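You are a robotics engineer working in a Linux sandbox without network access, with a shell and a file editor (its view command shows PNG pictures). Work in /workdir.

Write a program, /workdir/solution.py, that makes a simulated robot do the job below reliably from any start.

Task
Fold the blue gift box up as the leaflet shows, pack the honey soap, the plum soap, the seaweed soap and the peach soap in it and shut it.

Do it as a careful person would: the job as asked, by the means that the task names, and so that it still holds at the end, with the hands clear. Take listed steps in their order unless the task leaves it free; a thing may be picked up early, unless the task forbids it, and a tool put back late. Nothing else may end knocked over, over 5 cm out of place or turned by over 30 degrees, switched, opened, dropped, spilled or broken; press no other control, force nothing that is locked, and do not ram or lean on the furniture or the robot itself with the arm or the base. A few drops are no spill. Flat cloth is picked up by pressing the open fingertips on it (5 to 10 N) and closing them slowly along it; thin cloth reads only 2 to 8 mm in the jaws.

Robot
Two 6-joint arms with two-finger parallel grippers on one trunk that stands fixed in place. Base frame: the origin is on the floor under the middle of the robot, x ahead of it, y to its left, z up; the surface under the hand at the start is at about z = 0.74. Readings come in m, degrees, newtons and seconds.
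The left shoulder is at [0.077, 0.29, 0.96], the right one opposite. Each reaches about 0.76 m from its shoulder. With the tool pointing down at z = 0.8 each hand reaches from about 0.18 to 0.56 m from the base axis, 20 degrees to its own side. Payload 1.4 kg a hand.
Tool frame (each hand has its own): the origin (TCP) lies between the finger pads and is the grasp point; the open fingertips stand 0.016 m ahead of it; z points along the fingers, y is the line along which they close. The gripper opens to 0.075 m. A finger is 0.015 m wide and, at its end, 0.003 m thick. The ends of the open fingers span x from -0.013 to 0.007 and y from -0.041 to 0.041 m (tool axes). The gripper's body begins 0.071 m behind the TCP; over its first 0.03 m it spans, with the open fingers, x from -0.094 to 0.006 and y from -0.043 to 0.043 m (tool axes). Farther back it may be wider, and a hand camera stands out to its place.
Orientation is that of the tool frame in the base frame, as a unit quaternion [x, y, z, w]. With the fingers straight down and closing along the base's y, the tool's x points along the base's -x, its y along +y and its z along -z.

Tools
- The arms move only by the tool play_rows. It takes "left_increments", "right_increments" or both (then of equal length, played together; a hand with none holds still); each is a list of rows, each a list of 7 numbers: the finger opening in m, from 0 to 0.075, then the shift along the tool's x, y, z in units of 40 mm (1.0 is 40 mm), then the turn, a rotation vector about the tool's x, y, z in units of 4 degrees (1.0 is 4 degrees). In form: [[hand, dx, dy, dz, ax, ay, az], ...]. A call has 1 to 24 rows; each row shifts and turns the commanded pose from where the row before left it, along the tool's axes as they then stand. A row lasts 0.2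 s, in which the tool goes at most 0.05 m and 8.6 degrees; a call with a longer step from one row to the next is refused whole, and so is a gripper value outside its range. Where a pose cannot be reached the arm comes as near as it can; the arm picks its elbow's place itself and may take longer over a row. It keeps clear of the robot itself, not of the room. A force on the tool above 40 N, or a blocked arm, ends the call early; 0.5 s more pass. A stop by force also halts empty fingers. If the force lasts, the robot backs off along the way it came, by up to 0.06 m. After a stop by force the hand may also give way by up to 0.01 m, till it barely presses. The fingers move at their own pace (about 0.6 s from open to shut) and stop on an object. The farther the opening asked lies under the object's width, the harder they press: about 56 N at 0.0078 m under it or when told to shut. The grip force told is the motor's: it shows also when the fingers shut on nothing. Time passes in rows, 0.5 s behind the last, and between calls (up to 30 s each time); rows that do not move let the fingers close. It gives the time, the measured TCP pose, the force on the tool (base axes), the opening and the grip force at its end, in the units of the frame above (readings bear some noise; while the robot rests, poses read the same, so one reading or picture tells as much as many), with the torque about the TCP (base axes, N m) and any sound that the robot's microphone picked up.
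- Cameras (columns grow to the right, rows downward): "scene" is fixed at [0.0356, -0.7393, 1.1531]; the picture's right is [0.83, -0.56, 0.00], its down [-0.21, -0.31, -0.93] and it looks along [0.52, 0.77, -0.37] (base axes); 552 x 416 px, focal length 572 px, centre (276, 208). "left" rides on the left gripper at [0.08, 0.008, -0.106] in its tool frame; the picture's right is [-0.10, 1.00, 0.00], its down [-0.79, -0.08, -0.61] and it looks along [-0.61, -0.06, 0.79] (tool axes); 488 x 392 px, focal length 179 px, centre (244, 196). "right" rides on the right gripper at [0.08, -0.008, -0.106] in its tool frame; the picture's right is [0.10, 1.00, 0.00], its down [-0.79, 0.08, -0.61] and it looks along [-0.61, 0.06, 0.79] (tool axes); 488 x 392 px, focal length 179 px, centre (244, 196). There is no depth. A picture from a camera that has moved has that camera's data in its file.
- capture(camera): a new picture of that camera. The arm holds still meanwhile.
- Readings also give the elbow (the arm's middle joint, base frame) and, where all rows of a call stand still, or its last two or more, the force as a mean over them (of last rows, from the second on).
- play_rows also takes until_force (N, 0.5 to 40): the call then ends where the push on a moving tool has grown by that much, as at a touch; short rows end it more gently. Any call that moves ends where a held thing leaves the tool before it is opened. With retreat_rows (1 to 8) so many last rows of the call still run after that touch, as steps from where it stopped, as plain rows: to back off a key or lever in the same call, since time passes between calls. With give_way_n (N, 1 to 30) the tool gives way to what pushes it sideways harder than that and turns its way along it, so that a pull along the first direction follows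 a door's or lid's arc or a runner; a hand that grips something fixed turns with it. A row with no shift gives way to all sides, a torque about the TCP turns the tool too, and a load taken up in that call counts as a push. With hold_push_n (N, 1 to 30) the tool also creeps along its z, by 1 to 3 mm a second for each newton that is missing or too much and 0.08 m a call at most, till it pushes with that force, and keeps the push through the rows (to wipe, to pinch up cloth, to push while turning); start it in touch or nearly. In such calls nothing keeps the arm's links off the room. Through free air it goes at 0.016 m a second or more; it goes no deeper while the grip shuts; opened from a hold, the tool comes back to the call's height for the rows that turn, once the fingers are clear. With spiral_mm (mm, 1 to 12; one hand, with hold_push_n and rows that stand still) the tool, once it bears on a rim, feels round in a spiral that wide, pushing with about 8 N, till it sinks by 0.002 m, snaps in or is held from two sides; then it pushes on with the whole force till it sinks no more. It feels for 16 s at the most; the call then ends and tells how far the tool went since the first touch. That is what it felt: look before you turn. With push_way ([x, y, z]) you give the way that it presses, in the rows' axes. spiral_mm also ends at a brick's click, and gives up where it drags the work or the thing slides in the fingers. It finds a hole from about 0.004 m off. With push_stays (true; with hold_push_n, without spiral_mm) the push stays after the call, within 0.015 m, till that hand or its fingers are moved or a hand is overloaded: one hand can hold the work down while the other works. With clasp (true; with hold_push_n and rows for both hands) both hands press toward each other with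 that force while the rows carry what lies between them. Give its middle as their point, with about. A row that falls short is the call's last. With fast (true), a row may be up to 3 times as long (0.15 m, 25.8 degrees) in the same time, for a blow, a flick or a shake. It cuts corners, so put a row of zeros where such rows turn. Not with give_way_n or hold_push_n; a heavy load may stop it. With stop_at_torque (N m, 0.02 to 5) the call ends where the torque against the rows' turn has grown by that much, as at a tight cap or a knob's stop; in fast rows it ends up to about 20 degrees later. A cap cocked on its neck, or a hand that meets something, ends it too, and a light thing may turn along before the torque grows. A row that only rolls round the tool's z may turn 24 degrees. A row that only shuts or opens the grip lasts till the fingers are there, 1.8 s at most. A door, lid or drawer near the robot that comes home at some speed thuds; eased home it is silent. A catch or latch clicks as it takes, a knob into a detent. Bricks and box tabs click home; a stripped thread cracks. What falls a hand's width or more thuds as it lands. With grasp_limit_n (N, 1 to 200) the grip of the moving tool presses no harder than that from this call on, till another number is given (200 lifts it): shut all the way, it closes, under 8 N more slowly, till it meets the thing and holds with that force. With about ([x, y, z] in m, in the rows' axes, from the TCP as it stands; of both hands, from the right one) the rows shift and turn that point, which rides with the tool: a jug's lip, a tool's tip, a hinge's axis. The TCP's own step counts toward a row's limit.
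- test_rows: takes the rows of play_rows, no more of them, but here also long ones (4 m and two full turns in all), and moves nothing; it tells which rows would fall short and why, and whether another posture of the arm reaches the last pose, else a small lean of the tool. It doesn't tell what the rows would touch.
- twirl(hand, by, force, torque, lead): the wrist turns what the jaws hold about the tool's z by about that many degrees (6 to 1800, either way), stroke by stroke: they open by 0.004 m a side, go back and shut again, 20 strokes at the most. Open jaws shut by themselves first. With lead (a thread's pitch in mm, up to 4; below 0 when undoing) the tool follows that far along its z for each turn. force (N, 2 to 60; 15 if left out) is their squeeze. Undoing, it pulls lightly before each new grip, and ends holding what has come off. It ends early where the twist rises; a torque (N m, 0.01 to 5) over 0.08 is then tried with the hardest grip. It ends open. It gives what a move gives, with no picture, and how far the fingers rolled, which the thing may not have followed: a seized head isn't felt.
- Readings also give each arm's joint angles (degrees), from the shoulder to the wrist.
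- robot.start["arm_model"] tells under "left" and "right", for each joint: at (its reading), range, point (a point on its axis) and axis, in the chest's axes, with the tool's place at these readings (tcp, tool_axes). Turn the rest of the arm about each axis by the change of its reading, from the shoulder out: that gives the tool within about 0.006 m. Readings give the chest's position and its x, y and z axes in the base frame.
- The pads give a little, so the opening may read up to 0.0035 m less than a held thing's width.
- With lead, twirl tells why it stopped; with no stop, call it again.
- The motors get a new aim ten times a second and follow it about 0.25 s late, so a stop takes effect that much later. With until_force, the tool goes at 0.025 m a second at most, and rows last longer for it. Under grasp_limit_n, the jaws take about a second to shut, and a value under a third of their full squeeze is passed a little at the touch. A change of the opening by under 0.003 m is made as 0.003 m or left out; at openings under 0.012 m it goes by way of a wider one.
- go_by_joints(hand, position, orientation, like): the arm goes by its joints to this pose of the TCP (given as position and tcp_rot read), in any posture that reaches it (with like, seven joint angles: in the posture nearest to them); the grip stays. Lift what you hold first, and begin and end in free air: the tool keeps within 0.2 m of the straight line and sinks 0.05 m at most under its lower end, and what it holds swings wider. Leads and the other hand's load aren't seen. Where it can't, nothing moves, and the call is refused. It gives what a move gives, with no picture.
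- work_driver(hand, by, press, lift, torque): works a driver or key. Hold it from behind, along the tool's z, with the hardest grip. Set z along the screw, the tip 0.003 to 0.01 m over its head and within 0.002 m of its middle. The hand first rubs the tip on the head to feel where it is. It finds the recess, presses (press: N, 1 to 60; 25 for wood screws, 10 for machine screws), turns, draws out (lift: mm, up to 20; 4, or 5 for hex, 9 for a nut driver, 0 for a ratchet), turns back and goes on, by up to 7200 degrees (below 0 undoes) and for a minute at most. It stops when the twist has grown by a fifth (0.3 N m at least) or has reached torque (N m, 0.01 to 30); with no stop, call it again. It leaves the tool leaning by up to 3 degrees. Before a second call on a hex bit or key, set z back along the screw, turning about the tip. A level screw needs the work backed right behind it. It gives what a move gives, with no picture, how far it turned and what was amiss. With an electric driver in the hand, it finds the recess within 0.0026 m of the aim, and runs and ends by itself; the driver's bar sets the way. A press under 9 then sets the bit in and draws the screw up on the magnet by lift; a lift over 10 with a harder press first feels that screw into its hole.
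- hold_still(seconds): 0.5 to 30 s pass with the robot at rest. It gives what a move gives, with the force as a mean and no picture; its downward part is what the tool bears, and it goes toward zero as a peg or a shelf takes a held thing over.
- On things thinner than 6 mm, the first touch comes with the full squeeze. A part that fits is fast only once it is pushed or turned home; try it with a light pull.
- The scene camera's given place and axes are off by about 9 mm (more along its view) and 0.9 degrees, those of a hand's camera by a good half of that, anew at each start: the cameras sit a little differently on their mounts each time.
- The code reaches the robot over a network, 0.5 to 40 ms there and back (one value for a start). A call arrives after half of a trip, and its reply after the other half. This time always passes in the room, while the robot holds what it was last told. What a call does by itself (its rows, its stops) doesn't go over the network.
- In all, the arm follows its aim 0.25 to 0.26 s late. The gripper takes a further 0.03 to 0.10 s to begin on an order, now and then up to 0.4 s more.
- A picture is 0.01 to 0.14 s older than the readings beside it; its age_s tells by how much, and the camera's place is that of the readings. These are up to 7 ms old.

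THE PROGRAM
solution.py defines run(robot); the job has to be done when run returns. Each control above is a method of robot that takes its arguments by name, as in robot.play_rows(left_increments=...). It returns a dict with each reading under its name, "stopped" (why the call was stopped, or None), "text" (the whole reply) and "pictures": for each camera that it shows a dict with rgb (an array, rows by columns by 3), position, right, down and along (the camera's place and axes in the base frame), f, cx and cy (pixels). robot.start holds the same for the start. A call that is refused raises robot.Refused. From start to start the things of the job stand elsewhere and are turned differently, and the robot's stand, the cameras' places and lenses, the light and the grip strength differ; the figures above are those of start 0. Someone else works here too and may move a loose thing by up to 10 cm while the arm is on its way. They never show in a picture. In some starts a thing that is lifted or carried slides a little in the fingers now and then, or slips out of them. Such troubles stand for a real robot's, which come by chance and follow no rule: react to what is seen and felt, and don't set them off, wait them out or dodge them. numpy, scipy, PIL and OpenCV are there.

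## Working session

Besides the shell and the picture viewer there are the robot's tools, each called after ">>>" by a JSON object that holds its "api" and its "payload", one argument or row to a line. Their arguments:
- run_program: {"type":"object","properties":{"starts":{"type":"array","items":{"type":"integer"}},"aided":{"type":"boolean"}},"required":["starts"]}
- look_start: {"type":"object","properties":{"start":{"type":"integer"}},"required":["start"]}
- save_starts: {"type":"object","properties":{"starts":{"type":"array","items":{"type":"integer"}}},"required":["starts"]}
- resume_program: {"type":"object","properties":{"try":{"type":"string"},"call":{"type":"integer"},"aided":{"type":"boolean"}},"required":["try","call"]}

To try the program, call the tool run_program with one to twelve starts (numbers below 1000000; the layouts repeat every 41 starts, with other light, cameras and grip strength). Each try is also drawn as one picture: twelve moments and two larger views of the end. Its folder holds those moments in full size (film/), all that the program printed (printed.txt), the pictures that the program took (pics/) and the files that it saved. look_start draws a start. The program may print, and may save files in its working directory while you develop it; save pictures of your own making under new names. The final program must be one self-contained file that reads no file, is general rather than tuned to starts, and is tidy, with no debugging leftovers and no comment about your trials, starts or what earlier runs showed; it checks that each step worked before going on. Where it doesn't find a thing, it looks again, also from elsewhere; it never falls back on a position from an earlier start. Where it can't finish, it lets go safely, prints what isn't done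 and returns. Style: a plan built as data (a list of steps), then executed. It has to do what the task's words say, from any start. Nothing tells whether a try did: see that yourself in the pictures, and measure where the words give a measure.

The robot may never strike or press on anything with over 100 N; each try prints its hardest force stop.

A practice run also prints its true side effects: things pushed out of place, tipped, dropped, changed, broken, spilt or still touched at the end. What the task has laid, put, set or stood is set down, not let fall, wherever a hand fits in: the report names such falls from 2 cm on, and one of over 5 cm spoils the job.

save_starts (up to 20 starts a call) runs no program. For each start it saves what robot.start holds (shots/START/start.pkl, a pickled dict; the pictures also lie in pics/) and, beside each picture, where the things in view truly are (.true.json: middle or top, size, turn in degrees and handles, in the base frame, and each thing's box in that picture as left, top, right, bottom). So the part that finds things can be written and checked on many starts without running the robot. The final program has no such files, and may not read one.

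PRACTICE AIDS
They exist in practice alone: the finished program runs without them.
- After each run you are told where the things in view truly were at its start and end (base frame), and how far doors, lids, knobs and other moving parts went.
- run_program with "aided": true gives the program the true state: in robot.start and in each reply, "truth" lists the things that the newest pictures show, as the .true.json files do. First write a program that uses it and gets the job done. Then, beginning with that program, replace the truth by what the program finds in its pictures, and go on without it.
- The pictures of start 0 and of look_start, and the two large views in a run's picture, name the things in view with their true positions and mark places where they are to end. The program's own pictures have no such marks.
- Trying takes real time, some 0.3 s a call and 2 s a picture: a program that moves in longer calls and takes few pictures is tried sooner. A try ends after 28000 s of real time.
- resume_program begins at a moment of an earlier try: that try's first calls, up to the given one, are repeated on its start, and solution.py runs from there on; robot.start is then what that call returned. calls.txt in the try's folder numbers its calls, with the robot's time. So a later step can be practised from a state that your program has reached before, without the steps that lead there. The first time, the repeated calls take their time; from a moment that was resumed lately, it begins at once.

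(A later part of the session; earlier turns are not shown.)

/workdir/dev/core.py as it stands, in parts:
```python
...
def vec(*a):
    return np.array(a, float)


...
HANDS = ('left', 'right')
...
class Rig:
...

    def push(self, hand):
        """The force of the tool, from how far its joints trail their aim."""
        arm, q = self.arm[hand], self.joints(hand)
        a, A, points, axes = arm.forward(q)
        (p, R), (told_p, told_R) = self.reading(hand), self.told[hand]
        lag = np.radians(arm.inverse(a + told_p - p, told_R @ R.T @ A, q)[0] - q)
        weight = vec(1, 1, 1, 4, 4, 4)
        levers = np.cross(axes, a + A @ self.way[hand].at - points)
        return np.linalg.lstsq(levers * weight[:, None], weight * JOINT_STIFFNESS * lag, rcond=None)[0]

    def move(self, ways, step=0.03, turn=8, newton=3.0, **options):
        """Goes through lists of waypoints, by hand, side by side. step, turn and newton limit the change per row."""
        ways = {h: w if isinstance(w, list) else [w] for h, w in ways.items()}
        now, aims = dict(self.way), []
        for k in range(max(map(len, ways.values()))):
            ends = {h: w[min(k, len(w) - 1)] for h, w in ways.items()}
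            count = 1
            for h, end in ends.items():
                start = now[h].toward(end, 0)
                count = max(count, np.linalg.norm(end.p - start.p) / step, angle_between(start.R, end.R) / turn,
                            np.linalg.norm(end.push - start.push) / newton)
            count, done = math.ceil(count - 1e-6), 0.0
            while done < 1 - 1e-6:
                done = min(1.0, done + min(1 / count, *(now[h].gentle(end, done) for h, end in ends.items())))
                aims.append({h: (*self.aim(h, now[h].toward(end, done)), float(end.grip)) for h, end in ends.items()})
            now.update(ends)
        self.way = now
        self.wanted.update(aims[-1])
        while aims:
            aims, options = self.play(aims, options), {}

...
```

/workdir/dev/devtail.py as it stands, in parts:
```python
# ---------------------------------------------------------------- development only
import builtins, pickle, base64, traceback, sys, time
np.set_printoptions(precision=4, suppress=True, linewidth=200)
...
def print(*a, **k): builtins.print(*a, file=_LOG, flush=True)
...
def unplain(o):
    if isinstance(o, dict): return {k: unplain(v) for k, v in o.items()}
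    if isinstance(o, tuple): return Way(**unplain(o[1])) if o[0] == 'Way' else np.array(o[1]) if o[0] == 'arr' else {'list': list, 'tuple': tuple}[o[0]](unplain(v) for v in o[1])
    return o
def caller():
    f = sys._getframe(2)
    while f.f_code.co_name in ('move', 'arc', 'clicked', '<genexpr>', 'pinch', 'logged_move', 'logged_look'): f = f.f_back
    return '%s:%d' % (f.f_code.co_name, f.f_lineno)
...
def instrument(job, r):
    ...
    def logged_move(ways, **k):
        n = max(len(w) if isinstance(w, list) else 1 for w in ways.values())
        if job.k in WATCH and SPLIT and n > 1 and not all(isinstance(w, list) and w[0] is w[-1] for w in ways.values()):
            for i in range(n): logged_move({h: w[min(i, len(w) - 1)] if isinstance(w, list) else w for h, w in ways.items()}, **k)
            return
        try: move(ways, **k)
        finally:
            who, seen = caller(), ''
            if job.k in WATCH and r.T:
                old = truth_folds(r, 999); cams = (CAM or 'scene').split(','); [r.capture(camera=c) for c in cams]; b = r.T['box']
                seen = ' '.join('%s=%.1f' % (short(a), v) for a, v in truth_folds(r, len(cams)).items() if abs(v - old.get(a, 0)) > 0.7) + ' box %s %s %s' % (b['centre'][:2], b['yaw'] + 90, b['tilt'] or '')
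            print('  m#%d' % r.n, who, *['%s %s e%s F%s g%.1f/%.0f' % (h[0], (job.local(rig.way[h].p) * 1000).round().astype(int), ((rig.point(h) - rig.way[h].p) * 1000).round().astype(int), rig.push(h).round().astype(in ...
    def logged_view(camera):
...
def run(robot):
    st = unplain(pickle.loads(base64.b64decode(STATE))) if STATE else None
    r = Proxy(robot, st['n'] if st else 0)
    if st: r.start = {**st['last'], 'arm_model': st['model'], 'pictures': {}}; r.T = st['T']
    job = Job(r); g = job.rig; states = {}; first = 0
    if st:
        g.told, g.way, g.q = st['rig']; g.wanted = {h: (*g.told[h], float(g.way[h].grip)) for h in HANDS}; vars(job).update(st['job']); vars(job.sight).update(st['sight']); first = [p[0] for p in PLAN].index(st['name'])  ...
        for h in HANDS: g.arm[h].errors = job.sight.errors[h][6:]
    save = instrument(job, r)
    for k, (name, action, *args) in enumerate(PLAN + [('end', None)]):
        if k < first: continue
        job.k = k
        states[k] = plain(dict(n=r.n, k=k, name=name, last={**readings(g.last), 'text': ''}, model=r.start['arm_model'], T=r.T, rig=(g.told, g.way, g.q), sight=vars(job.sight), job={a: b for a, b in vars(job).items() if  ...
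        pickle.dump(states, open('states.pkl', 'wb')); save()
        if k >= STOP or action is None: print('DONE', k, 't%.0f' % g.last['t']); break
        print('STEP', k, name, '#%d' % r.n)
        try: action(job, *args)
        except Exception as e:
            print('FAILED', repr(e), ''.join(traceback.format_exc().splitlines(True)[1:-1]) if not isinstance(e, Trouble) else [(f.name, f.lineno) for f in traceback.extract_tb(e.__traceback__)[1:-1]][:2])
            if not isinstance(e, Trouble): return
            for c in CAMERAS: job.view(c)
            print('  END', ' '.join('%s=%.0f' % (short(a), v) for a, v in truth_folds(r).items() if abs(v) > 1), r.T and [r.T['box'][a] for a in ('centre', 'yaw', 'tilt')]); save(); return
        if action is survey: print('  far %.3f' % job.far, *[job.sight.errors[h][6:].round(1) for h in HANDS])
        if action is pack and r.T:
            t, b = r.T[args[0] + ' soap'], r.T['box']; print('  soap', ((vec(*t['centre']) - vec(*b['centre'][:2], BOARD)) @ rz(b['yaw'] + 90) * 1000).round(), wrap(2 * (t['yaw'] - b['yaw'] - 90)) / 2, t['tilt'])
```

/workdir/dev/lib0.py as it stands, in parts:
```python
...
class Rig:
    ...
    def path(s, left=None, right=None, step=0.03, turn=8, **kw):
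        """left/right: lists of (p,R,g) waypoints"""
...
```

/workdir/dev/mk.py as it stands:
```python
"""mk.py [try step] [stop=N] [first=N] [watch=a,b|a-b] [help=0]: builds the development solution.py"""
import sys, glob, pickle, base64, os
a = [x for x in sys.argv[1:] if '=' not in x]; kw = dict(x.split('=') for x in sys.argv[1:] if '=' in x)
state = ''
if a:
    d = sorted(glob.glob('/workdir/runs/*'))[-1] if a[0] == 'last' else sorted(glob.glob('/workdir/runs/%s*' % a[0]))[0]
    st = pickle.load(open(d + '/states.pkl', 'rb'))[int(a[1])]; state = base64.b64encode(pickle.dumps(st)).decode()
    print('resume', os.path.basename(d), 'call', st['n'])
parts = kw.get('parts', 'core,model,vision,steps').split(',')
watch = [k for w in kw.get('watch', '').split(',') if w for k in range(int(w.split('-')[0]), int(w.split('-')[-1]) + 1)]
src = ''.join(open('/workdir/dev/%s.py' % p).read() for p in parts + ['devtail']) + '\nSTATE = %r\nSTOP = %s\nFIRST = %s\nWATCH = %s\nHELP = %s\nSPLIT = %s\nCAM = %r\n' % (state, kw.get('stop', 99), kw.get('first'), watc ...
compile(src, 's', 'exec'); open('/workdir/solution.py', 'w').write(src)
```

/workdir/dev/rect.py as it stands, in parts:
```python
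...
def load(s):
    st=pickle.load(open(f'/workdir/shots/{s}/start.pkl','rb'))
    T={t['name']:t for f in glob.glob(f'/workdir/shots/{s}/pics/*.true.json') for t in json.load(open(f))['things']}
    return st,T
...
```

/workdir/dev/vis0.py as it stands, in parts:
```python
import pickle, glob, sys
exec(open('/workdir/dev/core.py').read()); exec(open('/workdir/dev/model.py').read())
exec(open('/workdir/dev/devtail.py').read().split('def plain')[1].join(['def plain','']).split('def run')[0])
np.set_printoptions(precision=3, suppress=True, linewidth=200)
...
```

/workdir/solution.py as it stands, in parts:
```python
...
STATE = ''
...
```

```bash
cd /workdir && cat dev/vision.py
```

```text
# Seeing: the box's edges are matched with those in the pictures.
NAMES = list(PANELS)
FOLDS = NAMES[1:]
CAMERAS = HANDS + ('scene',)
CUBE = np.array([(x, y, z) for x in (-1, 1) for y in (-1, 1) for z in (-1, 1)], float)
BALL = np.r_[CUBE * 0.65, np.eye(3) * 1.1, -np.eye(3) * 1.1]
BLUE = 0.19


def hangs_on(name, fold):
    return name is not None and (name == fold or hangs_on(PANELS[name][0], fold))


def panel_sides():
    """Each panel as half planes, and points along its sides with their outward way and their panel's number."""
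    planes, points, ways, owners = np.zeros((len(NAMES), 8, 3)), [], [], []
    for k, name in enumerate(NAMES):
        outline = np.array(PANELS[name][3])
        for i, (a, b) in enumerate(zip(outline, np.roll(outline, -1, 0))):
            way = (b - a)[::-1] * (1, -1) / np.linalg.norm(b - a)
            way *= np.sign(way @ (a - outline.mean(0)))
            planes[k, i] = *way, -way @ a
            count = max(1, round(np.linalg.norm(b - a) / 0.006))
            points += [(*(a + (b - a) * (j + 0.5) / count), 0) for j in range(count)]
            ways += [(*way, 0)] * count
            owners += [k] * count
    return planes, np.array(points), np.array(ways), np.array(owners)


PLANES, EDGE_POINTS, EDGE_WAYS, EDGE_OWNERS = panel_sides()
HANGS = np.array([[hangs_on(name, fold) for fold in FOLDS] for name in NAMES])


def spin_about(points, axes):
    """The motions (shift at the origin, turn) of one degree about these axes."""
    return np.radians(np.c_[np.cross(points, axes), axes])


def free_motions(point, axes):
    return np.r_[np.c_[axes.T, np.zeros((3, 3))], spin_about(np.tile(point, (3, 1)), axes.T)]


def block(low, high):
    return (vec(*low) + high) / 2 + CUBE * (vec(*high) - low) / 2


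def arm_hulls(rig, hand, own):
    """Convex bodies that cover an arm, each as points. Its own camera does not see itself."""
    p, R, joints, _ = rig.pose(hand)
    half = rig.opening(hand) / 2
    finger = np.r_[block((-0.006, half - 0.003, 0.01), (0.011, half + 0.007, 0.02)),
                   block((-0.09, half - 0.003, -0.075), (0.011, half + 0.031, -0.062))]
    parts = [finger, finger @ MIRROR, block((-0.098, -0.07, -0.135), (0.012, 0.07, -0.068))]
    parts += [] if own else [block((0, -0.028, -0.138), (0.105, 0.028, -0.082))]
    links = [np.r_[a + r * BALL, b + r * BALL] for a, b, r in zip(joints, joints[1:], (0.06, 0.06, 0.05, 0.048, 0.04))]
    return [p + part @ R.T for part in parts] + links


class View:
    """One picture, with how its camera stood and what the arms hide in it."""

    def __init__(self, rig, camera, picture):
        self.camera, self.arm = camera, rig.arm.get(camera)
        self.f, self.centre = picture['f'], vec(picture['cx'], picture['cy']) - 0.5
        p = np.array(picture['position'])
        R = Rotation.from_matrix(np.array([picture[k] for k in ('right', 'down', 'along')]).T).as_matrix()
        if self.arm:
            self.q = rig.joints(camera)
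            self.shares = self.arm.error_shares(self.q)
            tool, axes = self.arm.forward(self.q)[:2]
            p, R = axes.T @ (p - tool), axes.T @ R
        self.mount = p, R
        self.rgb = cv2.GaussianBlur(picture['rgb'].astype(np.float32), (0, 0), 0.6)
        red, _, blue = np.moveaxis(self.rgb, 2, 0)
        self.layers = np.dstack([(blue - red) / (blue + red + 20), np.log(self.rgb.mean(2) + 10), np.ones_like(red)])
        self.hulls = [hull for hand in HANDS for hull in arm_hulls(rig, hand, hand == camera)]

    def place(self, errors, play=np.zeros(6)):
        """Sets where the camera stands, and how each of its errors (mount, then arm) and its play move it."""
        p, R = self.mount
        p, R = p + R @ errors[:3], R @ turned(np.radians(errors[3:6]))
        arm = np.zeros((7, 6))
        if self.arm:
            tool, axes, points, joint_axes = self.arm.forward(self.q + self.shares @ errors[6:])
            p, R, arm = tool + axes @ p, axes @ R, self.shares.T @ spin_about(points, joint_axes)
        pivot, turn = p + R[:, 2] * (0.14 if self.arm else 0.9), turned(np.radians(play[3:]))
        self.p, self.R = pivot + play[:3] + turn @ (p - pivot), turn @ R
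        self.motions = np.r_[free_motions(self.p, self.R), arm, free_motions(pivot, np.eye(3))]

    def project(self, points):
        seen = (points - self.p) @ self.R
        return self.centre + self.f * seen[..., :2] / np.maximum(seen[..., 2:], 1e-3)

    def rays(self, pixels):
        return np.insert((pixels - self.centre) / self.f, 2, 1, axis=-1) @ self.R.T

    def cover(self, hulls):
        """The pixels that these convex bodies take."""
        mask = np.zeros(self.rgb.shape[:2], np.uint8)
        for hull in hulls:
            depth = (hull - self.p) @ self.R[:, 2] - 0.01
            near, far, ahead = hull[depth <= 0, None], hull[depth > 0], depth[depth > 0]
            cuts = far + (near - far) * (ahead / (ahead - depth[depth <= 0, None]))[..., None]
            if len(far):
                pixels = self.project(np.r_[far, cuts.reshape(-1, 3)])
                cv2.fillConvexPoly(mask, cv2.convexHull(pixels.round().astype(np.int32)), 1)
        return mask > 0

    def mask_arms(self):
        self.layers[..., 2] = ~self.cover(self.hulls)

    def sample(self, pixels):
        return cv2.remap(self.layers, pixels.astype(np.float32), None, cv2.INTER_LINEAR)

    def ground(self):
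        """Blueness, light and whether it is in sight, for each cell of the board's level."""
        return np.moveaxis(self.sample(self.project(GROUND)), 2, 0)

    def edges(self, frames, reach):
        """The box's edge points that should show: their number, place, pixel and outward normal, whether they stand
        against the background, how much of an edge the picture has along each normal, and whether it is blue within."""
        Rs, ts = frames
        eye = np.einsum('kij,ki->kj', Rs, self.p - ts)
        face = CARD * (eye[:, 2] > CARD / 2)
        R = Rs[EDGE_OWNERS]
        points = np.einsum('nij,nj->ni', R, EDGE_POINTS) + ts[EDGE_OWNERS] + R[:, :, 2] * face[EDGE_OWNERS, None]
        way = np.einsum('nij,nj->ni', R, EDGE_WAYS)
        pixels = self.project(points)
        normal = (self.project(points + 1e-4 * np.cross(R[:, :, 2], way)) - pixels)[:, ::-1] * (1, -1)
        normal *= np.sign(((self.project(points + 1e-4 * way) - pixels) * normal).sum(1))[:, None]
        normal /= np.linalg.norm(normal, axis=1)[:, None] + 1e-12
        ids = np.flatnonzero(((points - self.p) @ self.R[:, 2] > 0.03) & (self.sample(pixels[None])[0, :, 2] > 0.99))
        rays = self.rays(np.r_[pixels[ids] - 3 * normal[ids], pixels[ids] + 3 * normal[ids]]) @ Rs
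        depth = (face - eye[:, 2])[:, None] / (rays[..., 2] + 1e-12)
        hits = np.insert(eye[:, None, :2] + depth[..., None] * rays[..., :2], 2, 1, axis=2)
        depth[(depth < 0) | ((hits @ PLANES.transpose(0, 2, 1)).max(2) > 0)] = np.inf
        inner, outer = np.where(np.isinf(depth.min(0)), -1, depth.argmin(0)).reshape(2, -1)
        flush = (abs((Rs[inner, :, 2] * Rs[outer, :, 2]).sum(1)) > 0.9) & (outer >= 0)
        flush &= abs(((points[ids] - ts[outer]) * Rs[outer, :, 2]).sum(1) - face[outer]) < 0.002
        keep = (inner == EDGE_OWNERS[ids]) & ~flush
        ids, clear = ids[keep], outer[keep, None] < 0
        lines = pixels[ids, None] + normal[ids, None] * np.arange(-reach - 3, reach + 4)[:, None]
        blue, light, free = np.moveaxis(self.sample(lines) if len(ids) else np.zeros((0, 2 * reach + 7, 3)), 2, 0)
        within, beyond = blue[:, :-6], blue[:, 6:]
        strength = np.where(clear, (blue[:, 2:-4] - blue[:, 4:-2]) / 0.12 * (within - beyond > 0.1) * (beyond < BLUE),
                            abs(light[:, 2:-4] - light[:, 4:-2]) / 0.12 * (beyond > BLUE))
        strength *= (within > BLUE) & (free[:, :-6] > 0.99) & (free[:, 6:] > 0.99)
        keep = (free[:, reach] > 0.99) & (free[:, reach + 6] > 0.99)
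        ids = ids[keep]
        return ids, points[ids], pixels[ids], normal[ids], clear[keep, 0], strength[keep], within[keep, reach] > BLUE


class Sight:
    """What is known of the box (x, y, yaw, then its folds) and of the cameras' and arms' errors."""
    ERRORS = {'left': vec(0.002, 0.002, 0.007, 0.4, 0.4, 0.4, 0.7, 1.2, 1.8, 3, 1.2, 2, 2.5),
              'scene': vec(0.006, 0.006, 0.012, 0.7, 0.7, 0.7, *[1e-6] * 7)}
    ERRORS['right'] = ERRORS['left']
    PLAY = {'left': np.repeat((0.0012, 0.3), 3), 'right': np.repeat((0.0012, 0.3), 3), 'scene': np.repeat((0.001, 0.05), 3)}

    def __init__(self):
        self.box = np.zeros(3 + len(FOLDS))
        self.errors = {camera: np.zeros(13) for camera in CAMERAS}

    def __getitem__(self, fold):
        return self.box[3 + FOLDS.index(fold)]

    def __setitem__(self, fold, angle):
        self.box[3 + FOLDS.index(fold)] = angle

    def pose(self):
        return vec(*self.box[:2], BOARD), rz(self.box[2])

    def frames(self):
        origin, axes = self.pose()
        Rs, ts = map(np.array, zip(*panel_frames(dict(zip(FOLDS, self.box[3:]))).values()))
        return axes @ Rs, origin + ts @ axes.T

    def motions(self, frames):
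        creases = np.array([R @ (*PANELS[n][1], CARD / 2) + t for n, R, t in zip(NAMES, *frames)])
        axes = np.array([R @ (PANELS[n][2][1], -PANELS[n][2][0], 0) for n, R in zip(NAMES, frames[0])])
        return np.r_[free_motions(self.pose()[0], np.eye(3))[[0, 1, 5]], spin_about(creases[1:], axes[1:])]

    def fit(self, views, doubt, reaches, calibrate=False):
        """Moves the box, within its doubt, till its edges lie on the pictures'. Tells what doubt is left."""
        size = len(self.box)
        blocks = {camera: size + 13 * k + np.arange(13) for k, camera in enumerate(CAMERAS)}
        plays = size + 39 + np.arange(6 * len(views)).reshape(-1, 6)
        x = np.concatenate([self.box, *(self.errors[c] for c in CAMERAS), np.zeros(plays.size)])
        expected = x.copy()
        expected[size:] *= not calibrate
        spread = np.concatenate([doubt, *(self.ERRORS[c] * (1 if calibrate else 1e-3) for c in CAMERAS),
                                 *(self.PLAY[view.camera] for view in views)])
        for reach in reaches:
            frames = self.frames()
            rows, misses, motions = [], [], self.motions(frames)
            for view, play in zip(views, plays):
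                view.place(x[blocks[view.camera]], x[play])
                ids, points, pixels, normal, clear, strength, _ = view.edges(frames, reach)
                score = np.minimum(strength, 1.5) * (1 - 0.5 * abs(np.linspace(-1, 1, 2 * reach + 1)))
                near = abs(np.arange(2 * reach + 1) - score.argmax(1)[:, None]) <= 2
                weight = np.maximum(strength, 0) ** 3 * near + 1e-12
                miss = weight @ np.arange(-reach, reach + 1) / weight.sum(1)
                found = (score.max(1) > 0.35) & (clear | (reach < 8))
                depth = (points - view.p) @ view.R[:, 2]
                slope = np.c_[view.f * normal, -(normal * (pixels - view.centre)).sum(1)] @ view.R.T / depth[:, None]
                wrench = np.c_[slope, np.cross(points, slope)]
                row = np.zeros((len(ids), len(x)))
                row[:, :size] = wrench @ motions.T
                row[:, 3:size] *= HANGS[EDGE_OWNERS[ids]]
                row[:, np.r_[blocks[view.camera], play]] = -wrench @ view.motions.T
                noise = np.hypot(np.where(clear, 1.0, 2.0), 0.0008 * view.f / depth)
                rows.append((row / noise[:, None])[found])
                misses.append(np.c_[miss / noise, miss][found])
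            rows, misses, step = np.concatenate(rows) * spread, np.concatenate(misses), np.zeros(len(x))
            for scale in (1, 0.5, 0.3, 0.3):
                left = (misses[:, 0] - rows @ step) * misses[:, 1] / (misses[:, 0] + 1e-12)
                weighted = rows.T / (1 + (left / (scale * reach)) ** 2) ** 2 * min(1, 4 / reach) ** 2
                stiffness = weighted @ rows + np.eye(len(x))
                step = np.linalg.solve(stiffness, weighted @ misses[:, 0] + (expected - x) / spread)
            x += step * spread
            self.box, self.errors = x[:size].copy(), {c: x[blocks[c]] for c in CAMERAS}
        for view, play in zip(views, plays):
            view.place(x[blocks[view.camera]], x[play])
        return (spread * np.sqrt(np.diag(np.linalg.inv(stiffness))))[:size]

    def support(self, views):
        """For each panel: how many of its edge points should show, how many do, and how many are not even blue."""
        frames, counts = self.frames(), np.zeros((3, len(NAMES)))
        for view in views:
            ids, *_, strength, blue = view.edges(frames, 2)
            for count, values in zip(counts, (np.ones(len(ids)), np.clip(strength.max(1), 0, 1), ~blue)):
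                count += np.bincount(EDGE_OWNERS[ids], values, len(NAMES))
        return counts

    def agreement(self, views):
        return vec(-0.4, 1, -0.6) @ self.support(views).sum(1)

    def search(self, views):
        """Sets the box, folded as it is, to the place nearby where most of it falls on blue."""
        (Rs, ts), origin = self.frames(), self.pose()[0]
        points = (np.einsum('nij,nj->ni', Rs[EDGE_OWNERS], EDGE_POINTS - 0.004 * EDGE_WAYS) + ts[EDGE_OWNERS])[::5] - origin
        shifts = np.array([(x, y, 0) for x in range(-14, 15) for y in range(-14, 15)]) * 0.01

        def best_shift(turn):
            samples = [view.sample(view.project(origin + shifts[:, None] + points @ rz(turn).T)) for view in views]
            score = sum((np.where(s[..., 0] > BLUE, 1, -4) * s[..., 2]).sum(1) for s in samples)
            return score.max() - 0.1 * abs(turn), *shifts[score.argmax(), :2], turn

        self.box[:3] += max(map(best_shift, range(-60, 61, 5)))[1:]

    def scan(self, views, fold, angles):
        """Sets a fold to the angle that agrees best with the pictures."""
        def trial(angle):
            self[fold] = angle
            return self.agreement(views)
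        self[fold] = max(sorted(angles, key=lambda a: abs(a - self[fold])), key=trial)


CELL = 0.004
GROUND = np.dstack(np.meshgrid(np.arange(0.1, 0.85, CELL), np.arange(-0.65, 0.65, CELL), BOARD, indexing='ij'))
OUTLINE = np.array([(x, y, 0) for panel in PANELS.values() for x, y in panel[3]])


def draw_blank(cells, corner, origin, yaw):
    """Marks the flat blank in a map of cells that begins at that corner."""
    for panel in PANELS.values():
        outline = (np.array(panel[3]) @ rz(yaw)[:2, :2].T + origin[:2] - corner[:2]) / CELL
        cv2.fillPoly(cells, [outline[:, ::-1].round().astype(np.int32)], 1)
    return cells


def find_blank(views):
    """Where the flat blank lies, roughly, by the blue on the board's level: x, y, yaw."""
    blue, seen = 0, 0.5
    for view in views:
        blueness, _, free = view.ground()
        blue, seen = blue + np.where(blueness > BLUE, 1, -1) * free, seen + free
    evidence = np.pad(blue / seen, 75).astype(np.float32)

    def best_place(yaw):
        shape = draw_blank(np.zeros((151, 151), np.float32), vec(0, 0), vec(75, 75) * CELL, yaw)
        score = cv2.matchTemplate(evidence, 2 * shape - cv2.dilate(shape, np.ones((11, 11))), cv2.TM_CCORR)
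        return score.max(), *GROUND[np.unravel_index(score.argmax(), score.shape)][:2], yaw

    return max(map(best_place, range(-180, 180, 3)))[1:]


def board_end(view, middle):
    """How far ahead the dark board reaches, behind that point on it; 0 if the picture does not tell."""
    blueness, light, free = view.ground()
    ahead, aside = np.moveaxis(GROUND - middle, 2, 0)[:2]
    bare = (free > 0.99) & (blueness < BLUE) & (abs(aside) < 0.3)
    if not (bare & (abs(ahead) < 0.15)).any():
        return 0
    bright = bare & (ahead > 0) & (light > np.median(light[bare & (abs(ahead) < 0.15)]) + 0.3)
    rows = np.flatnonzero(bright.sum(1) > 0.3 * bare.sum(1) + 8)
    return GROUND[rows[0], 0, 0] if len(rows) else 0


# The soaps: hue, its spread and the least saturation of the wrapping at either side of the white band.
SOAPS = {'honey': (48, 14, 0.42), 'plum': (278, 30, 0.2), 'seaweed': (102, 24, 0.26), 'peach': (5, 15, 0.2)}
SOAP_SIZE = vec(0.054, 0.036)
SOAP_PARTS = [block((a, -0.018, -0.009), (b, 0.018, 0.009)) for a, b in ((-0.027, -0.01), (-0.01, 0.01), (0.01, 0.027))]


class SoapFinder:
    """Lays a soap's shape over the pixels of its colour."""

    def __init__(self, views, name):
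        hue, spread, least = SOAPS[name]
        self.views, self.evidence = views, []
        for view in views:
            h, s, v = np.moveaxis(cv2.cvtColor(view.rgb, cv2.COLOR_RGB2HSV), 2, 0)
            self.evidence.append(np.where((abs(wrap(h - hue)) < spread) & (s > least) & (v > 25), 1, -1) * view.layers[..., 2])

    def match(self, centre, axes):
        """The pixels that agree with a soap there less those that do not, and the count of both."""
        total = np.zeros(2)
        for view, evidence in zip(self.views, self.evidence):
            if (centre - view.p) @ view.R[:, 2] < 0.05:
                continue
            shape, eye = np.zeros(evidence.shape, np.uint8), (view.p - centre) @ axes[:, 0]
            for k in np.argsort([-abs(eye - x) for x in (-0.02, 0, 0.02)]):
                corners = (view.project(centre + SOAP_PARTS[k] @ axes.T) * 8).round().astype(np.int32)
                cv2.fillConvexPoly(shape, cv2.convexHull(corners), int(k != 1), shift=3)
            covered = evidence[shape.view(bool)]
            total += covered.sum(), abs(covered).sum()
        return total

    def refine(self, pose, x, steps):
        """Climbs from x to where pose(x) matches best. Tells the match, its quality and that x."""
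        best = self.match(*pose(x))
        for scale in (1, 0.5, 0.25, 0.12):
            for _ in range(8):
                trials = [x + scale * step for step in np.r_[np.diag(steps), -np.diag(steps)] if step.any()]
                matches = np.array([self.match(*pose(trial)) for trial in trials])
                if matches[:, 0].max() <= best[0]:
                    break
                x, best = trials[matches[:, 0].argmax()], matches[matches[:, 0].argmax()]
        return best[0], best[0] / (best[1] + 20), x

    @staticmethod
    def flat(x):
        return vec(*x[:2], x[3] + 0.009), rz(x[2])

    def settle(self, x):
        return self.refine(self.flat, x, (0.004, 0.004, 10, 0))

    def lying(self, floor):
        """Where the soap lies on that level (x, y, yaw, level), or None."""
        guesses = [vec(x + 0.018 * cos(a), y + 0.018 * sin(a), a, floor)
                   for x, y in self.patches(floor + 0.012) for a in range(0, 360, 30)]
        guesses.sort(key=lambda x: -self.match(*self.flat(x))[0])
        _, quality, x = max(map(self.settle, guesses[:3]), key=lambda fit: fit[0], default=(0, 0, None))
        return x if quality > 0.2 else None

    def patches(self, z):
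        """Where the largest patches of the soap's colour would be at that height."""
        for view, evidence in zip(self.views, self.evidence):
            _, _, sizes, middles = cv2.connectedComponentsWithStats((evidence > 0).astype(np.uint8))
            for k in np.argsort(-sizes[1:, cv2.CC_STAT_AREA])[:6] + 1:
                ray = view.rays(middles[k])
                x, y, _ = view.p + ray * (z - view.p[2]) / min(ray[2], -1e-3)
                if sizes[k, cv2.CC_STAT_AREA] > 15 and 0.15 < x < 0.78 and abs(y) < 0.65:
                    yield x, y
```

```bash
cd /workdir && dev/L 087_start0 23 24; dev/L 087_start22 23 24; dev/L 087_start11 23 24; dev/L 087_start3 23 24;  dev/L 087_start6 23 24
```

```text
== 087_start0
STEP 23 bear on the right wall #248
  m#249 meet_ridge:1261 r [-26 -93  64] e[-2  0  0] F[ 2  2 -7] g52.0/0 
STEP 24 lock the right wall #249
  m#250 seat_side:1270 r [-26 -93  64] e[-5  3 -5] F[ -1   0 -18] g32.5/0 
  m#251 seat_side:1271 r [-26 -93  69] e[ 0  0 -2] F[0 0 1] g5.7/24 
   NOTE 252 stops so far: 1, the hardest at 40 N
   NOTE 252 stopped in row 8 (right hand): the force on the tool passed its limit at 40 N (the readings are from after the stop); the commanded pose is now the me
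  m#252 seat_side:1274 r [ 35 -90  16] e[0 0 0] F[0 0 0] g11.7/1 
FAILED Trouble('a move ended early: stopped in row 8 (right hand): the force on the tool passed its limit at 40 N (the readings are from after the stop); the commanded pose is now the measur
  END li=25 lfe=90 lbe=95 F=89 B=91 rfe=90 ro=90 rt=65 ri=109 rw=-16 [[0.4, 0.002, 0.752], -90.0, 2]
== 087_start22
STEP 23 bear on the right wall #279
  m#280 meet_ridge:1261 r [-26 -94  64] e[-9  0  0] F[  7   5 -13] g51.9/1 
STEP 24 lock the right wall #280
  m#281 seat_side:1270 r [-26 -94  64] e[-11   2  -5] F[  1   2 -22] g34.7/0 
  m#282 seat_side:1271 r [-26 -94  69] e[-5  0 -4] F[1 0 1] g5.9/24 
  m#283 seat_side:1274 r [-26 -94  64] e[-9 -4 -5] F[  1  -1 -23] g12.1/2 
   NOTE 284 stops so far: 1, the hardest at 40 N
   NOTE 284 stopped in row 4 (right hand): the force on the tool passed its limit at 40 N (the readings are from after the stop); the commanded pose is now the me
  m#284 seat_side:1276 r [ 30 -92  14] e[0 0 0] F[0 0 0] g12.0/0 
FAILED Trouble('a move ended early: stopped in row 4 (right hand): the force on the tool passed its limit at 40 N (the readings are from after the stop); the commanded pose is now the measur
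  END rt=68 ro=90 ri=107 rfe=90 lfe=91 B=91 li=22 lbe=94 [[0.386, 0.002, 0.751], -91.0, 1]
== 087_start11
STEP 23 bear on the right wall #304
  m#305 meet_ridge:1261 r [-26 -93  64] e[-8 -1  0] F[  5   5 -12] g51.5/0 
STEP 24 lock the right wall #305
  m#306 seat_side:1270 r [-26 -93  64] e[-9  0 -5] F[  1   3 -23] g31.7/0 
  m#307 seat_side:1271 r [-26 -93  69] e[-2  1  0] F[ 1  0 -1] g5.8/26 
   NOTE 308 stops so far: 1, the hardest at 40 N
   NOTE 308 stopped in row 8 (right hand): the force on the tool passed its limit at 40 N (the readings are from after the stop); the commanded pose is now the me
  m#308 seat_side:1274 r [ 31 -91  15] e[0 0 0] F[0 0 0] g11.5/0 
FAILED Trouble('a move ended early: stopped in row 8 (right hand): the force on the tool passed its limit at 40 N (the readings are from after the stop); the commanded pose is now the measur
  END lbe=91 B=91 li=26 lfe=90 rbe=90 rfe=90 ro=90 rt=64 ri=110 [[0.379, 0.0, 0.752], -86.0, 2]
== 087_start3
STEP 23 bear on the right wall #335
  m#336 meet_ridge:1261 r [-26 -94  64] e[-4  0  0] F[ 3  2 -7] g51.8/0 
STEP 24 lock the right wall #336
  m#337 seat_side:1270 r [-26 -94  64] e[-7  2 -3] F[  0   2 -21] g35.0/0 
  m#338 seat_side:1271 r [-26 -94  69] e[-2  0 -1] F[1 0 0] g5.6/24 
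  m#339 seat_side:1274 r [-26 -94  64] e[-8 -4 -4] F[  2   1 -24] g11.8/0 
  m#340 seat_side:1276 r [-26 -94  64] e[-7 -1 -5] F[  1  -1 -22] g13.0/8 
  m#341 seat_side:1276 r [-26 -94  64] e[-7  1 -5] F[  1  -1 -22] g13.0/8 
  m#342 seat_side:1276 r [-26 -94  64] e[-7  3 -5] F[  1  -2 -22] g14.2/15 
   NOTE 343 heard: click, click
  m#343 seat_side:1276 r [-26 -94  64] e[-7  1 -6] F[  0  -1 -21] g12.5/5 
   NOTE 344 stopped in row 7 (right hand): the held thing left the tool; the commanded pose is now the measured one
  m#345 seat_side:1278 r [-26 -94  64] e[-3 -1 -3] F[ 0  0 -2] g11.8/1 
== 087_start6
STEP 23 bear on the right wall #315
  m#316 meet_ridge:1261 r [-26 -94  64] e[-5  1  1] F[ 4  3 -9] g51.9/3 
STEP 24 lock the right wall #316
  m#317 seat_side:1270 r [-26 -94  64] e[-8  2 -4] F[  0   1 -21] g33.6/0 
  m#318 seat_side:1271 r [-26 -94  69] e[-2  2  1] F[ 2  0 -2] g5.7/24 
  m#319 seat_side:1274 r [-26 -94  64] e[-9 -4 -5] F[  2  -1 -24] g12.0/1 
  m#320 seat_side:1276 r [-26 -94  64] e[-8 -1 -3] F[  1  -1 -23] g13.1/9 
  m#321 seat_side:1276 r [-26 -94  64] e[-7  1 -3] F[  1  -2 -23] g13.5/11 
   NOTE 322 heard: click, click
  m#322 seat_side:1276 r [-26 -94  64] e[-7  2 -5] F[  1  -2 -22] g14.4/20 
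   NOTE 323 stopped in row 8 (right hand): the held thing left the tool; the commanded pose is now the measured one
  m#324 seat_side:1278 r [-26 -94  64] e[-3 -1 -3] F[ 0  0 -2] g11.0/0 
```

```bash
cd /workdir && dev/L 087_start16 23 24; dev/L 087_start16 28 30;  dev/L 087_start3 28 30; dev/L 087_start27 23 24; ls runs/087_start0; tail -5 runs/087_start0/calls.txt
```

```text
== 087_start16
STEP 23 bear on the right wall #270
  m#271 meet_ridge:1261 r [-26 -94  64] e[-5 -2  0] F[  4   5 -10] g52.8/0 
STEP 24 lock the right wall #271
  m#272 seat_side:1270 r [-26 -94  64] e[-9  1 -6] F[  0   1 -20] g33.0/0 
  m#273 seat_side:1271 r [-26 -94  69] e[-1 -1 -3] F[-1  0  2] g5.8/27 
  m#274 seat_side:1274 r [-26 -94  64] e[-4 -2 -6] F[  0   0 -20] g11.8/1 
  m#275 seat_side:1276 r [-26 -94  64] e[-5  1 -6] F[  0  -1 -20] g13.4/9 
  m#276 seat_side:1276 r [-26 -94  64] e[-5  2 -6] F[  0  -1 -20] g12.8/10 
  m#277 seat_side:1276 r [-26 -94  64] e[-5  3 -7] F[  0  -2 -19] g14.7/20 
  m#278 seat_side:1276 r [-26 -94  64] e[-4  1 -7] F[ -1  -1 -19] g12.8/11 
   NOTE 279 heard: click, click
   NOTE 279 stopped in row 6 (right hand): the held thing left the tool; the commanded pose is now the measured one
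  m#280 seat_side:1276 r [-26 -94  64] e[-5 -1 -9] F[ -2  -1 -18] g10.9/0 
  m#281 seat_side:1278 r [-26 -94  64] e[-2 -2 -3] F[-1  0 -1] g10.9/1 
== 087_start16
STEP 28 bear on the left wall #295
  m#296 meet_ridge:1261 l [-26  94  64] e[-12  -3  -2] F[  7  -2 -11] g52.2/0 
STEP 29 let go #296
  m#297 release:1154 r [-32 -89  64] e[-2 -1 -3] F[0 0 2] g25.0/0 
  m#298 back_off:959 r [-76 -89 125] e[-3 -4 -4] F[1 0 1] g25.0/0 
  m#299 park:968 r [  19 -249  160] e[ 0  0 -8] F[0 0 3] g0.0/31 
  L#302 t478 release:1157 (391 1 5.6) [ 3.7 -3.8 -1.4] q0.88/523 !lfe 95/90 !lt 19/8 !li 108/127
STEP 30 lock the left wall #302
  m#303 seat_side:1270 l [-26  94  64] e[-14  -3  -4] F[  5  -2 -27] g33.3/0 
  m#304 seat_side:1271 l [-26  94  69] e[-8  2 -3] F[ 4  0 -2] g5.8/25 
  m#305 seat_side:1274 l [-26  94  64] e[-13   8  -4] F[  3   1 -27] g11.5/0 
  m#306 seat_side:1276 l [-26  94  64] e[-12   4  -3] F[  3   2 -26] g13.1/9 
  m#307 seat_side:1276 l [-26  94  64] e[-11   3  -3] F[  2   2 -24] g13.1/12 
   NOTE 308 heard: click, click
  m#308 seat_side:1276 l [-26  94  64] e[-11   2  -4] F[  2   2 -23] g14.4/19 
   NOTE 309 stopped in row 8 (left hand): the held thing left the tool; the commanded pose is now the measured one
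  m#310 seat_side:1278 l [-26  94  64] e[-4  0 -3] F[ 1  1 -2] g10.9/0 
== 087_start3
STEP 28 bear on the left wall #359
  m#360 meet_ridge:1261 l [-26  94  64] e[-16   4   1] F[ 14 -10 -22] g51.5/0 
STEP 29 let go #360
  m#361 release:1154 r [-28 -86  64] e[-2 -2 -2] F[0 0 1] g25.0/0 
  m#362 back_off:959 r [-72 -87 125] e[ 0 -2 -3] F[-2 -1  3] g25.0/0 
  m#363 park:968 r [  34 -238  160] e[ 0  0 -2] F[0 0 1] g0.0/31 
  L#366 t568 release:1157 (396 -4 0.9) [-1.4 -2.8 -0.1] q0.88/512 !li 111/122 !lt 19/9
STEP 30 lock the left wall #366
  m#367 seat_side:1270 l [-26  94  64] e[-20  -2  -5] F[  8  -5 -30] g34.0/0 
  m#368 seat_side:1271 l [-26  94  69] e[-7  1 -2] F[ 3  0 -2] g5.6/25 
  m#369 seat_side:1274 l [-26  94  64] e[-11   6  -5] F[  3   0 -25] g11.6/0 
  m#370 seat_side:1276 l [-26  94  64] e[-11   3  -5] F[  3   1 -24] g13.2/9 
  m#371 seat_side:1276 l [-26  94  64] e[-10   2  -5] F[  2   1 -23] g12.5/5 
   NOTE 372 heard: click, click
  m#372 seat_side:1276 l [-26  94  64] e[-10   0  -5] F[  2   2 -22] g14.8/18 
   NOTE 373 stopped in row 8 (left hand): the held thing left the tool; the commanded pose is now the measured one
  m#374 seat_side:1278 l [-26  94  64] e[-4  0 -3] F[ 1  0 -2] g11.5/0 
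== 087_start27
STEP 23 bear on the right wall #255
  m#256 meet_ridge:1261 r [-26 -94  64] e[-5 -3 -1] F[  5   4 -10] g51.7/0 
STEP 24 lock the right wall #256
  m#257 seat_side:1270 r [-26 -94  64] e[-8 -1 -5] F[  1   3 -22] g34.0/0 
  m#258 seat_side:1271 r [-26 -94  69] e[-3 -2 -4] F[0 0 1] g5.6/26 
  m#259 seat_side:1274 r [-26 -94  64] e[-7 -6 -6] F[  0   1 -22] g11.5/0 
  m#260 seat_side:1276 r [-26 -94  64] e[-8 -3 -7] F[  0  -1 -21] g13.0/7 
  m#261 seat_side:1276 r [-26 -94  64] e[-7 -2 -7] F[  0  -1 -21] g12.9/8 
  m#262 seat_side:1276 r [-26 -94  64] e[-7  0 -7] F[  0  -1 -19] g14.3/13 
   NOTE 263 heard: click, click
  m#263 seat_side:1276 r [-26 -94  64] e[-7 -2 -8] F[  0   0 -20] g12.4/5 
   NOTE 264 stopped in row 7 (right hand): the held thing left the tool; the commanded pose is now the measured one
  m#265 seat_side:1278 r [-26 -94  64] e[-4 -3 -5] F[ 0  1 -2] g11.5/1 
calls.txt
film.png
log.txt
looks.pkl
printed.txt
solution.py
states.pkl
v10.png
v100.png
v101.png
v102.png
v113.png
v114.png
v115.png
v12.png
v125.png
v126.png
v127.png
v13.png
v135.png
v136.png
v137.png
v141.png
v142.png
v143.png
v15.png
v152.png
v153.png
v154.png
v16.png
v167.png
v168.png
v169.png
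v18.png
v181.png
v182.png
v183.png
v19.png
v190.png
v191.png
v192.png
v2.png
v200.png
v201.png
v202.png
v21.png
v210.png
v211.png
v212.png
v219.png
v22.png
v220.png
v221.png
v226.png
v227.png
v228.png
v232.png
v233.png
v234.png
v239.png
v24.png
v240.png
v241.png
v246.png
v247.png
v248.png
v25.png
v253.png
v254.png
v255.png
v27.png
v29.png
v3.png
v38.png
v4.png
v40.png
v44.png
v45.png
v46.png
v48.png
v49.png
v50.png
v53.png
v54.png
v55.png
v6.png
v69.png
v7.png
v70.png
v71.png
v87.png
v88.png
v89.png
v9.png
251 417.8 s play_rows
252 420.4 s play_rows
253 420.4 s capture
254 420.4 s capture
255 420.5 s capture
```

```bash
cd /workdir && python - <<'E'
import re
p='dev/mk.py'; s=open(p).read()
old=s[s.index("state = ''"):s.index("parts = kw")]
new='''sts = []
for name, k in zip(a[::2], a[1::2]):
    for d in ([sorted(glob.glob('/workdir/runs/*'))[-1]] if name == 'last' else sorted(glob.glob('/workdir/runs/%s' % name) or glob.glob('/workdir/runs/%s*' % name))):
        st = pickle.load(open(d + '/states.pkl', 'rb')).get(int(k))
        if st: sts.append(st); print('resume', os.path.basename(d), 'call', st['n'])
state = base64.b64encode(zlib.compress(pickle.dumps(sts))).decode() if sts else ''
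'''
s=s.replace(old,new).replace("base64, os","base64, os, zlib"); open(p,'w').write(s)
p='dev/devtail.py'; s=open(p).read()
s=s.replace("import builtins, pickle,","import builtins, zlib, pickle,")
s=s.replace("st = unplain(pickle.loads(base64.b64decode(STATE))) if STATE else None",
"st = min(map(unplain, pickle.loads(zlib.decompress(base64.b64decode(STATE)))), key=lambda st: abs(st['last']['t'] - robot.start['t']) + 100 * sum(np.linalg.norm(vec(*st['last'][h + '_position']) - robot.start[h + '_position']) for h in HANDS)) if STATE else None")
s=s.replace("'%s %s e%s F%s g%.1f/%.0f' %","'%s %s e%s F%s ft%s g%.1f/%.1f' %").replace("rig.push(h).round().astype(int), rig.opening","push_of(rig, h).round().astype(int), np.round(rig.last[h + '_ft_force']).astype(int), rig.opening")
c=open('dev/core.py').read()
i=c.index("    def push(self, hand):"); j=c.index("    def move(self, ways")
body=c[i:j]; open('dev/core.py','w').write(c[:i]+c[j:])
body=''.join(l[4:] if l.startswith('    ') else l for l in body.splitlines(True)).replace('def push(self','def push_of(self').rstrip()+'\n'
s=s.replace("def caller():",body+"def caller():")
open(p,'w').write(s)
E
python dev/mk.py 087_start0 23 087_start22 23 087_start11 23 stop=25 help=0
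```

```text
resume 087_start0 call 248
resume 087_start22 call 279
resume 087_start11 call 304
```

>>> {"api": "resume_program", "payload": {
  "try": "087_start0",
  "call": 248,
  "aided": true
}}

```text
start 0: the program ran to its end; ended at 430 s after 9 calls; force stops 0; side effects: gift box left back ear is still touched; gift box right side is still touched; gift box right roll is still touched; picture: runs/088_start0/film.png
truly, at the start (base frame, m): blue gift box middle [0.458, -0.009, 0.75], turned -52.0 degrees; honey soap middle [0.442, 0.273, 0.758], turned -4.0 degrees; blue gift box inside top [0.461, -0.006, 0.751], turned -52.0 degrees; plum soap middle [0.526, -0.392, 0.758], turned -130.0 degrees; seaweed soap middle [0.425, 0.333, 0.758], turned 158.0 degrees; peach soap middle [0.56, -0.284, 0.758], turned 52.0 degrees; blue gift box left inner wall middle [0.342, 0.142, 0.75], turned to -0.0 degrees (shut 90.0, open 0.0); blue gift box left wall top middle [0.361, 0.117, 0.75], turned to -0.0 degrees (shut 90.0, open 0.0); blue gift box left outer wall middle [0.381, 0.091, 0.75], turned to 0.0 degrees (shut 90.0, open 0.0); blue gift box left front ear middle [0.319, 0.033, 0.75], turned to -0.0 degrees (shut 90.0, open 0.0); blue gift box left back ear middle [0.453, 0.136, 0.75], turned to 0.0 degrees (shut 90.0, open 0.0); blue gift box front wall middle [0.39, -0.061, 0.75], turned to 0.0 degrees (shut 90.0, open 0.0); blue gift box left lid wing middle [0.527, 0.184, 0.75], turned to 0.0 degrees (shut 90.0, open 0.0); blue gift box back wall middle [0.526, 0.044, 0.75], turned to -0.0 degrees (shut 90.0, open 0.0); blue gift box right front ear middle [0.463, -0.154, 0.75], turned to -0.0 degrees (shut 90.0, open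 0.0); blue gift box lid middle [0.593, 0.096, 0.75], turned to 0.0 degrees (shut 90.0, open 0.0)
truly, at the end (base frame, m): blue gift box middle [0.397, 0.001, 0.75], turned -90.0 degrees; honey soap middle [0.523, 0.314, 0.758], turned 19.0 degrees; blue gift box inside top [0.401, 0.001, 0.751], turned -90.0 degrees; plum soap middle [0.526, -0.392, 0.758], turned -130.0 degrees; seaweed soap middle [0.425, 0.333, 0.758], turned 158.0 degrees; peach soap middle [0.56, -0.284, 0.758], turned 52.0 degrees; blue gift box left back ear middle [0.427, 0.093, 0.778], turned to 94.0 degrees (shut 90.0, open 0.0); blue gift box right inner wall middle [0.397, -0.089, 0.781], turned to 90.8 degrees (shut 90.0, open 0.0); blue gift box right outer wall middle [0.397, -0.095, 0.78], turned to 90.2 degrees (shut 90.0, open 0.0); blue gift box right wall top middle [0.397, -0.092, 0.81], turned to 88.5 degrees (shut 90.0, open 0.0); blue gift box right front ear middle [0.365, -0.092, 0.779], turned to 90.0 degrees (shut 90.0, open 0.0); blue gift box left front ear middle [0.365, 0.094, 0.779], turned to 90.3 degrees (shut 90.0, open 0.0); blue gift box left outer wall middle [0.397, 0.127, 0.75], turned to 0.7 degrees (shut 90.0, open 0.0); blue gift box left wall top middle [0.396, 0.159, 0.751], turned to -0.2 degrees (shut 90.0, open 0.0); blue gift box left lid wing middle [0.466, 0.111, 0.864], turned to 0.1 degrees (shut 90.0, open 0.0); blue gift box back wall middle [0.452, 0.001, 0.78], turned to 91.3 degrees (shut 90.0, open 0.0)
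truly, parts that move: blue gift box left inner wall turns from 90 (shut) to 0 (open) degrees: -0 at the start, -0 to 57.6 on the way, 25.2 at the end; blue gift box left wall top turns from 90 (shut) to 0 (open) degrees: -0 at the start, -1.1 to 13.5 on the way, -0.2 at the end; blue gift box left outer wall turns from 90 (shut) to 0 (open) degrees: 0 at the start, 0 to 8 on the way, 0.7 at the end; blue gift box left front ear turns from 90 (shut) to 0 (open) degrees: -0 at the start, -77.7 to 172 on the way, 90.3 at the end; blue gift box left back ear turns from 90 (shut) to 0 (open) degrees: 0 at the start, -0.9 to 172 on the way, 94 at the end; blue gift box front wall turns from 90 (shut) to 0 (open) degrees: 0 at the start, 0 to 165.3 on the way, 89.4 at the end; blue gift box left lid wing turns from 90 (shut) to 0 (open) degrees: 0 at the start, 0 to 0.1 on the way, 0.1 at the end; blue gift box back wall turns from 90 (shut) to 0 (open) degrees: -0 at the start, -0 to 118.6 on the way, 91.3 at the end
```

```bash
cd /workdir && dev/L 088 23 24
```

```text
== 088_start0
STEP 23 bear on the right wall #248
  m#249 meet_ridge:1251 r [-26 -93  64] e[-2  0  0] F[ 1  2 -6] ft[-2 -4 10] g52.0/0.1 
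STEP 24 lock the right wall #249
  m#250 seat_side:1260 r [-26 -93  64] e[-5  4 -4] F[ -1   0 -18] ft[-1 -2 21] g35.1/0.1 
  m#251 seat_side:1261 r [-26 -93  69] e[-1  1 -2] F[0 0 1] ft[-2 -1  0] g5.5/24.0 
  m#252 seat_side:1264 r [-26 -93  64] e[-5 -2 -6] F[  0  -1 -20] ft[-2  0 24] g11.7/0.1 
  m#253 seat_side:1266 r [-26 -93  64] e[-5  2 -5] F[  0  -1 -20] ft[-2 -5 23] g13.3/9.6 
  m#254 seat_side:1266 r [-26 -93  64] e[-4  3 -4] F[  1  -1 -20] ft[-3 -2 23] g12.5/6.5 
   NOTE 255 heard: click, click
  m#255 seat_side:1266 r [-26 -93  64] e[-4  4 -6] F[  0  -2 -20] ft[-3 -4 21] g14.0/14.0 
   NOTE 256 stopped in row 8 (right hand): the held thing left the tool; the commanded pose is now the measured one
  m#257 seat_side:1268 r [-26 -93  64] e[ 0 -1 -2] F[-1  0 -1] ft[0 0 3] g11.7/0.1 
DONE 25 t430
```

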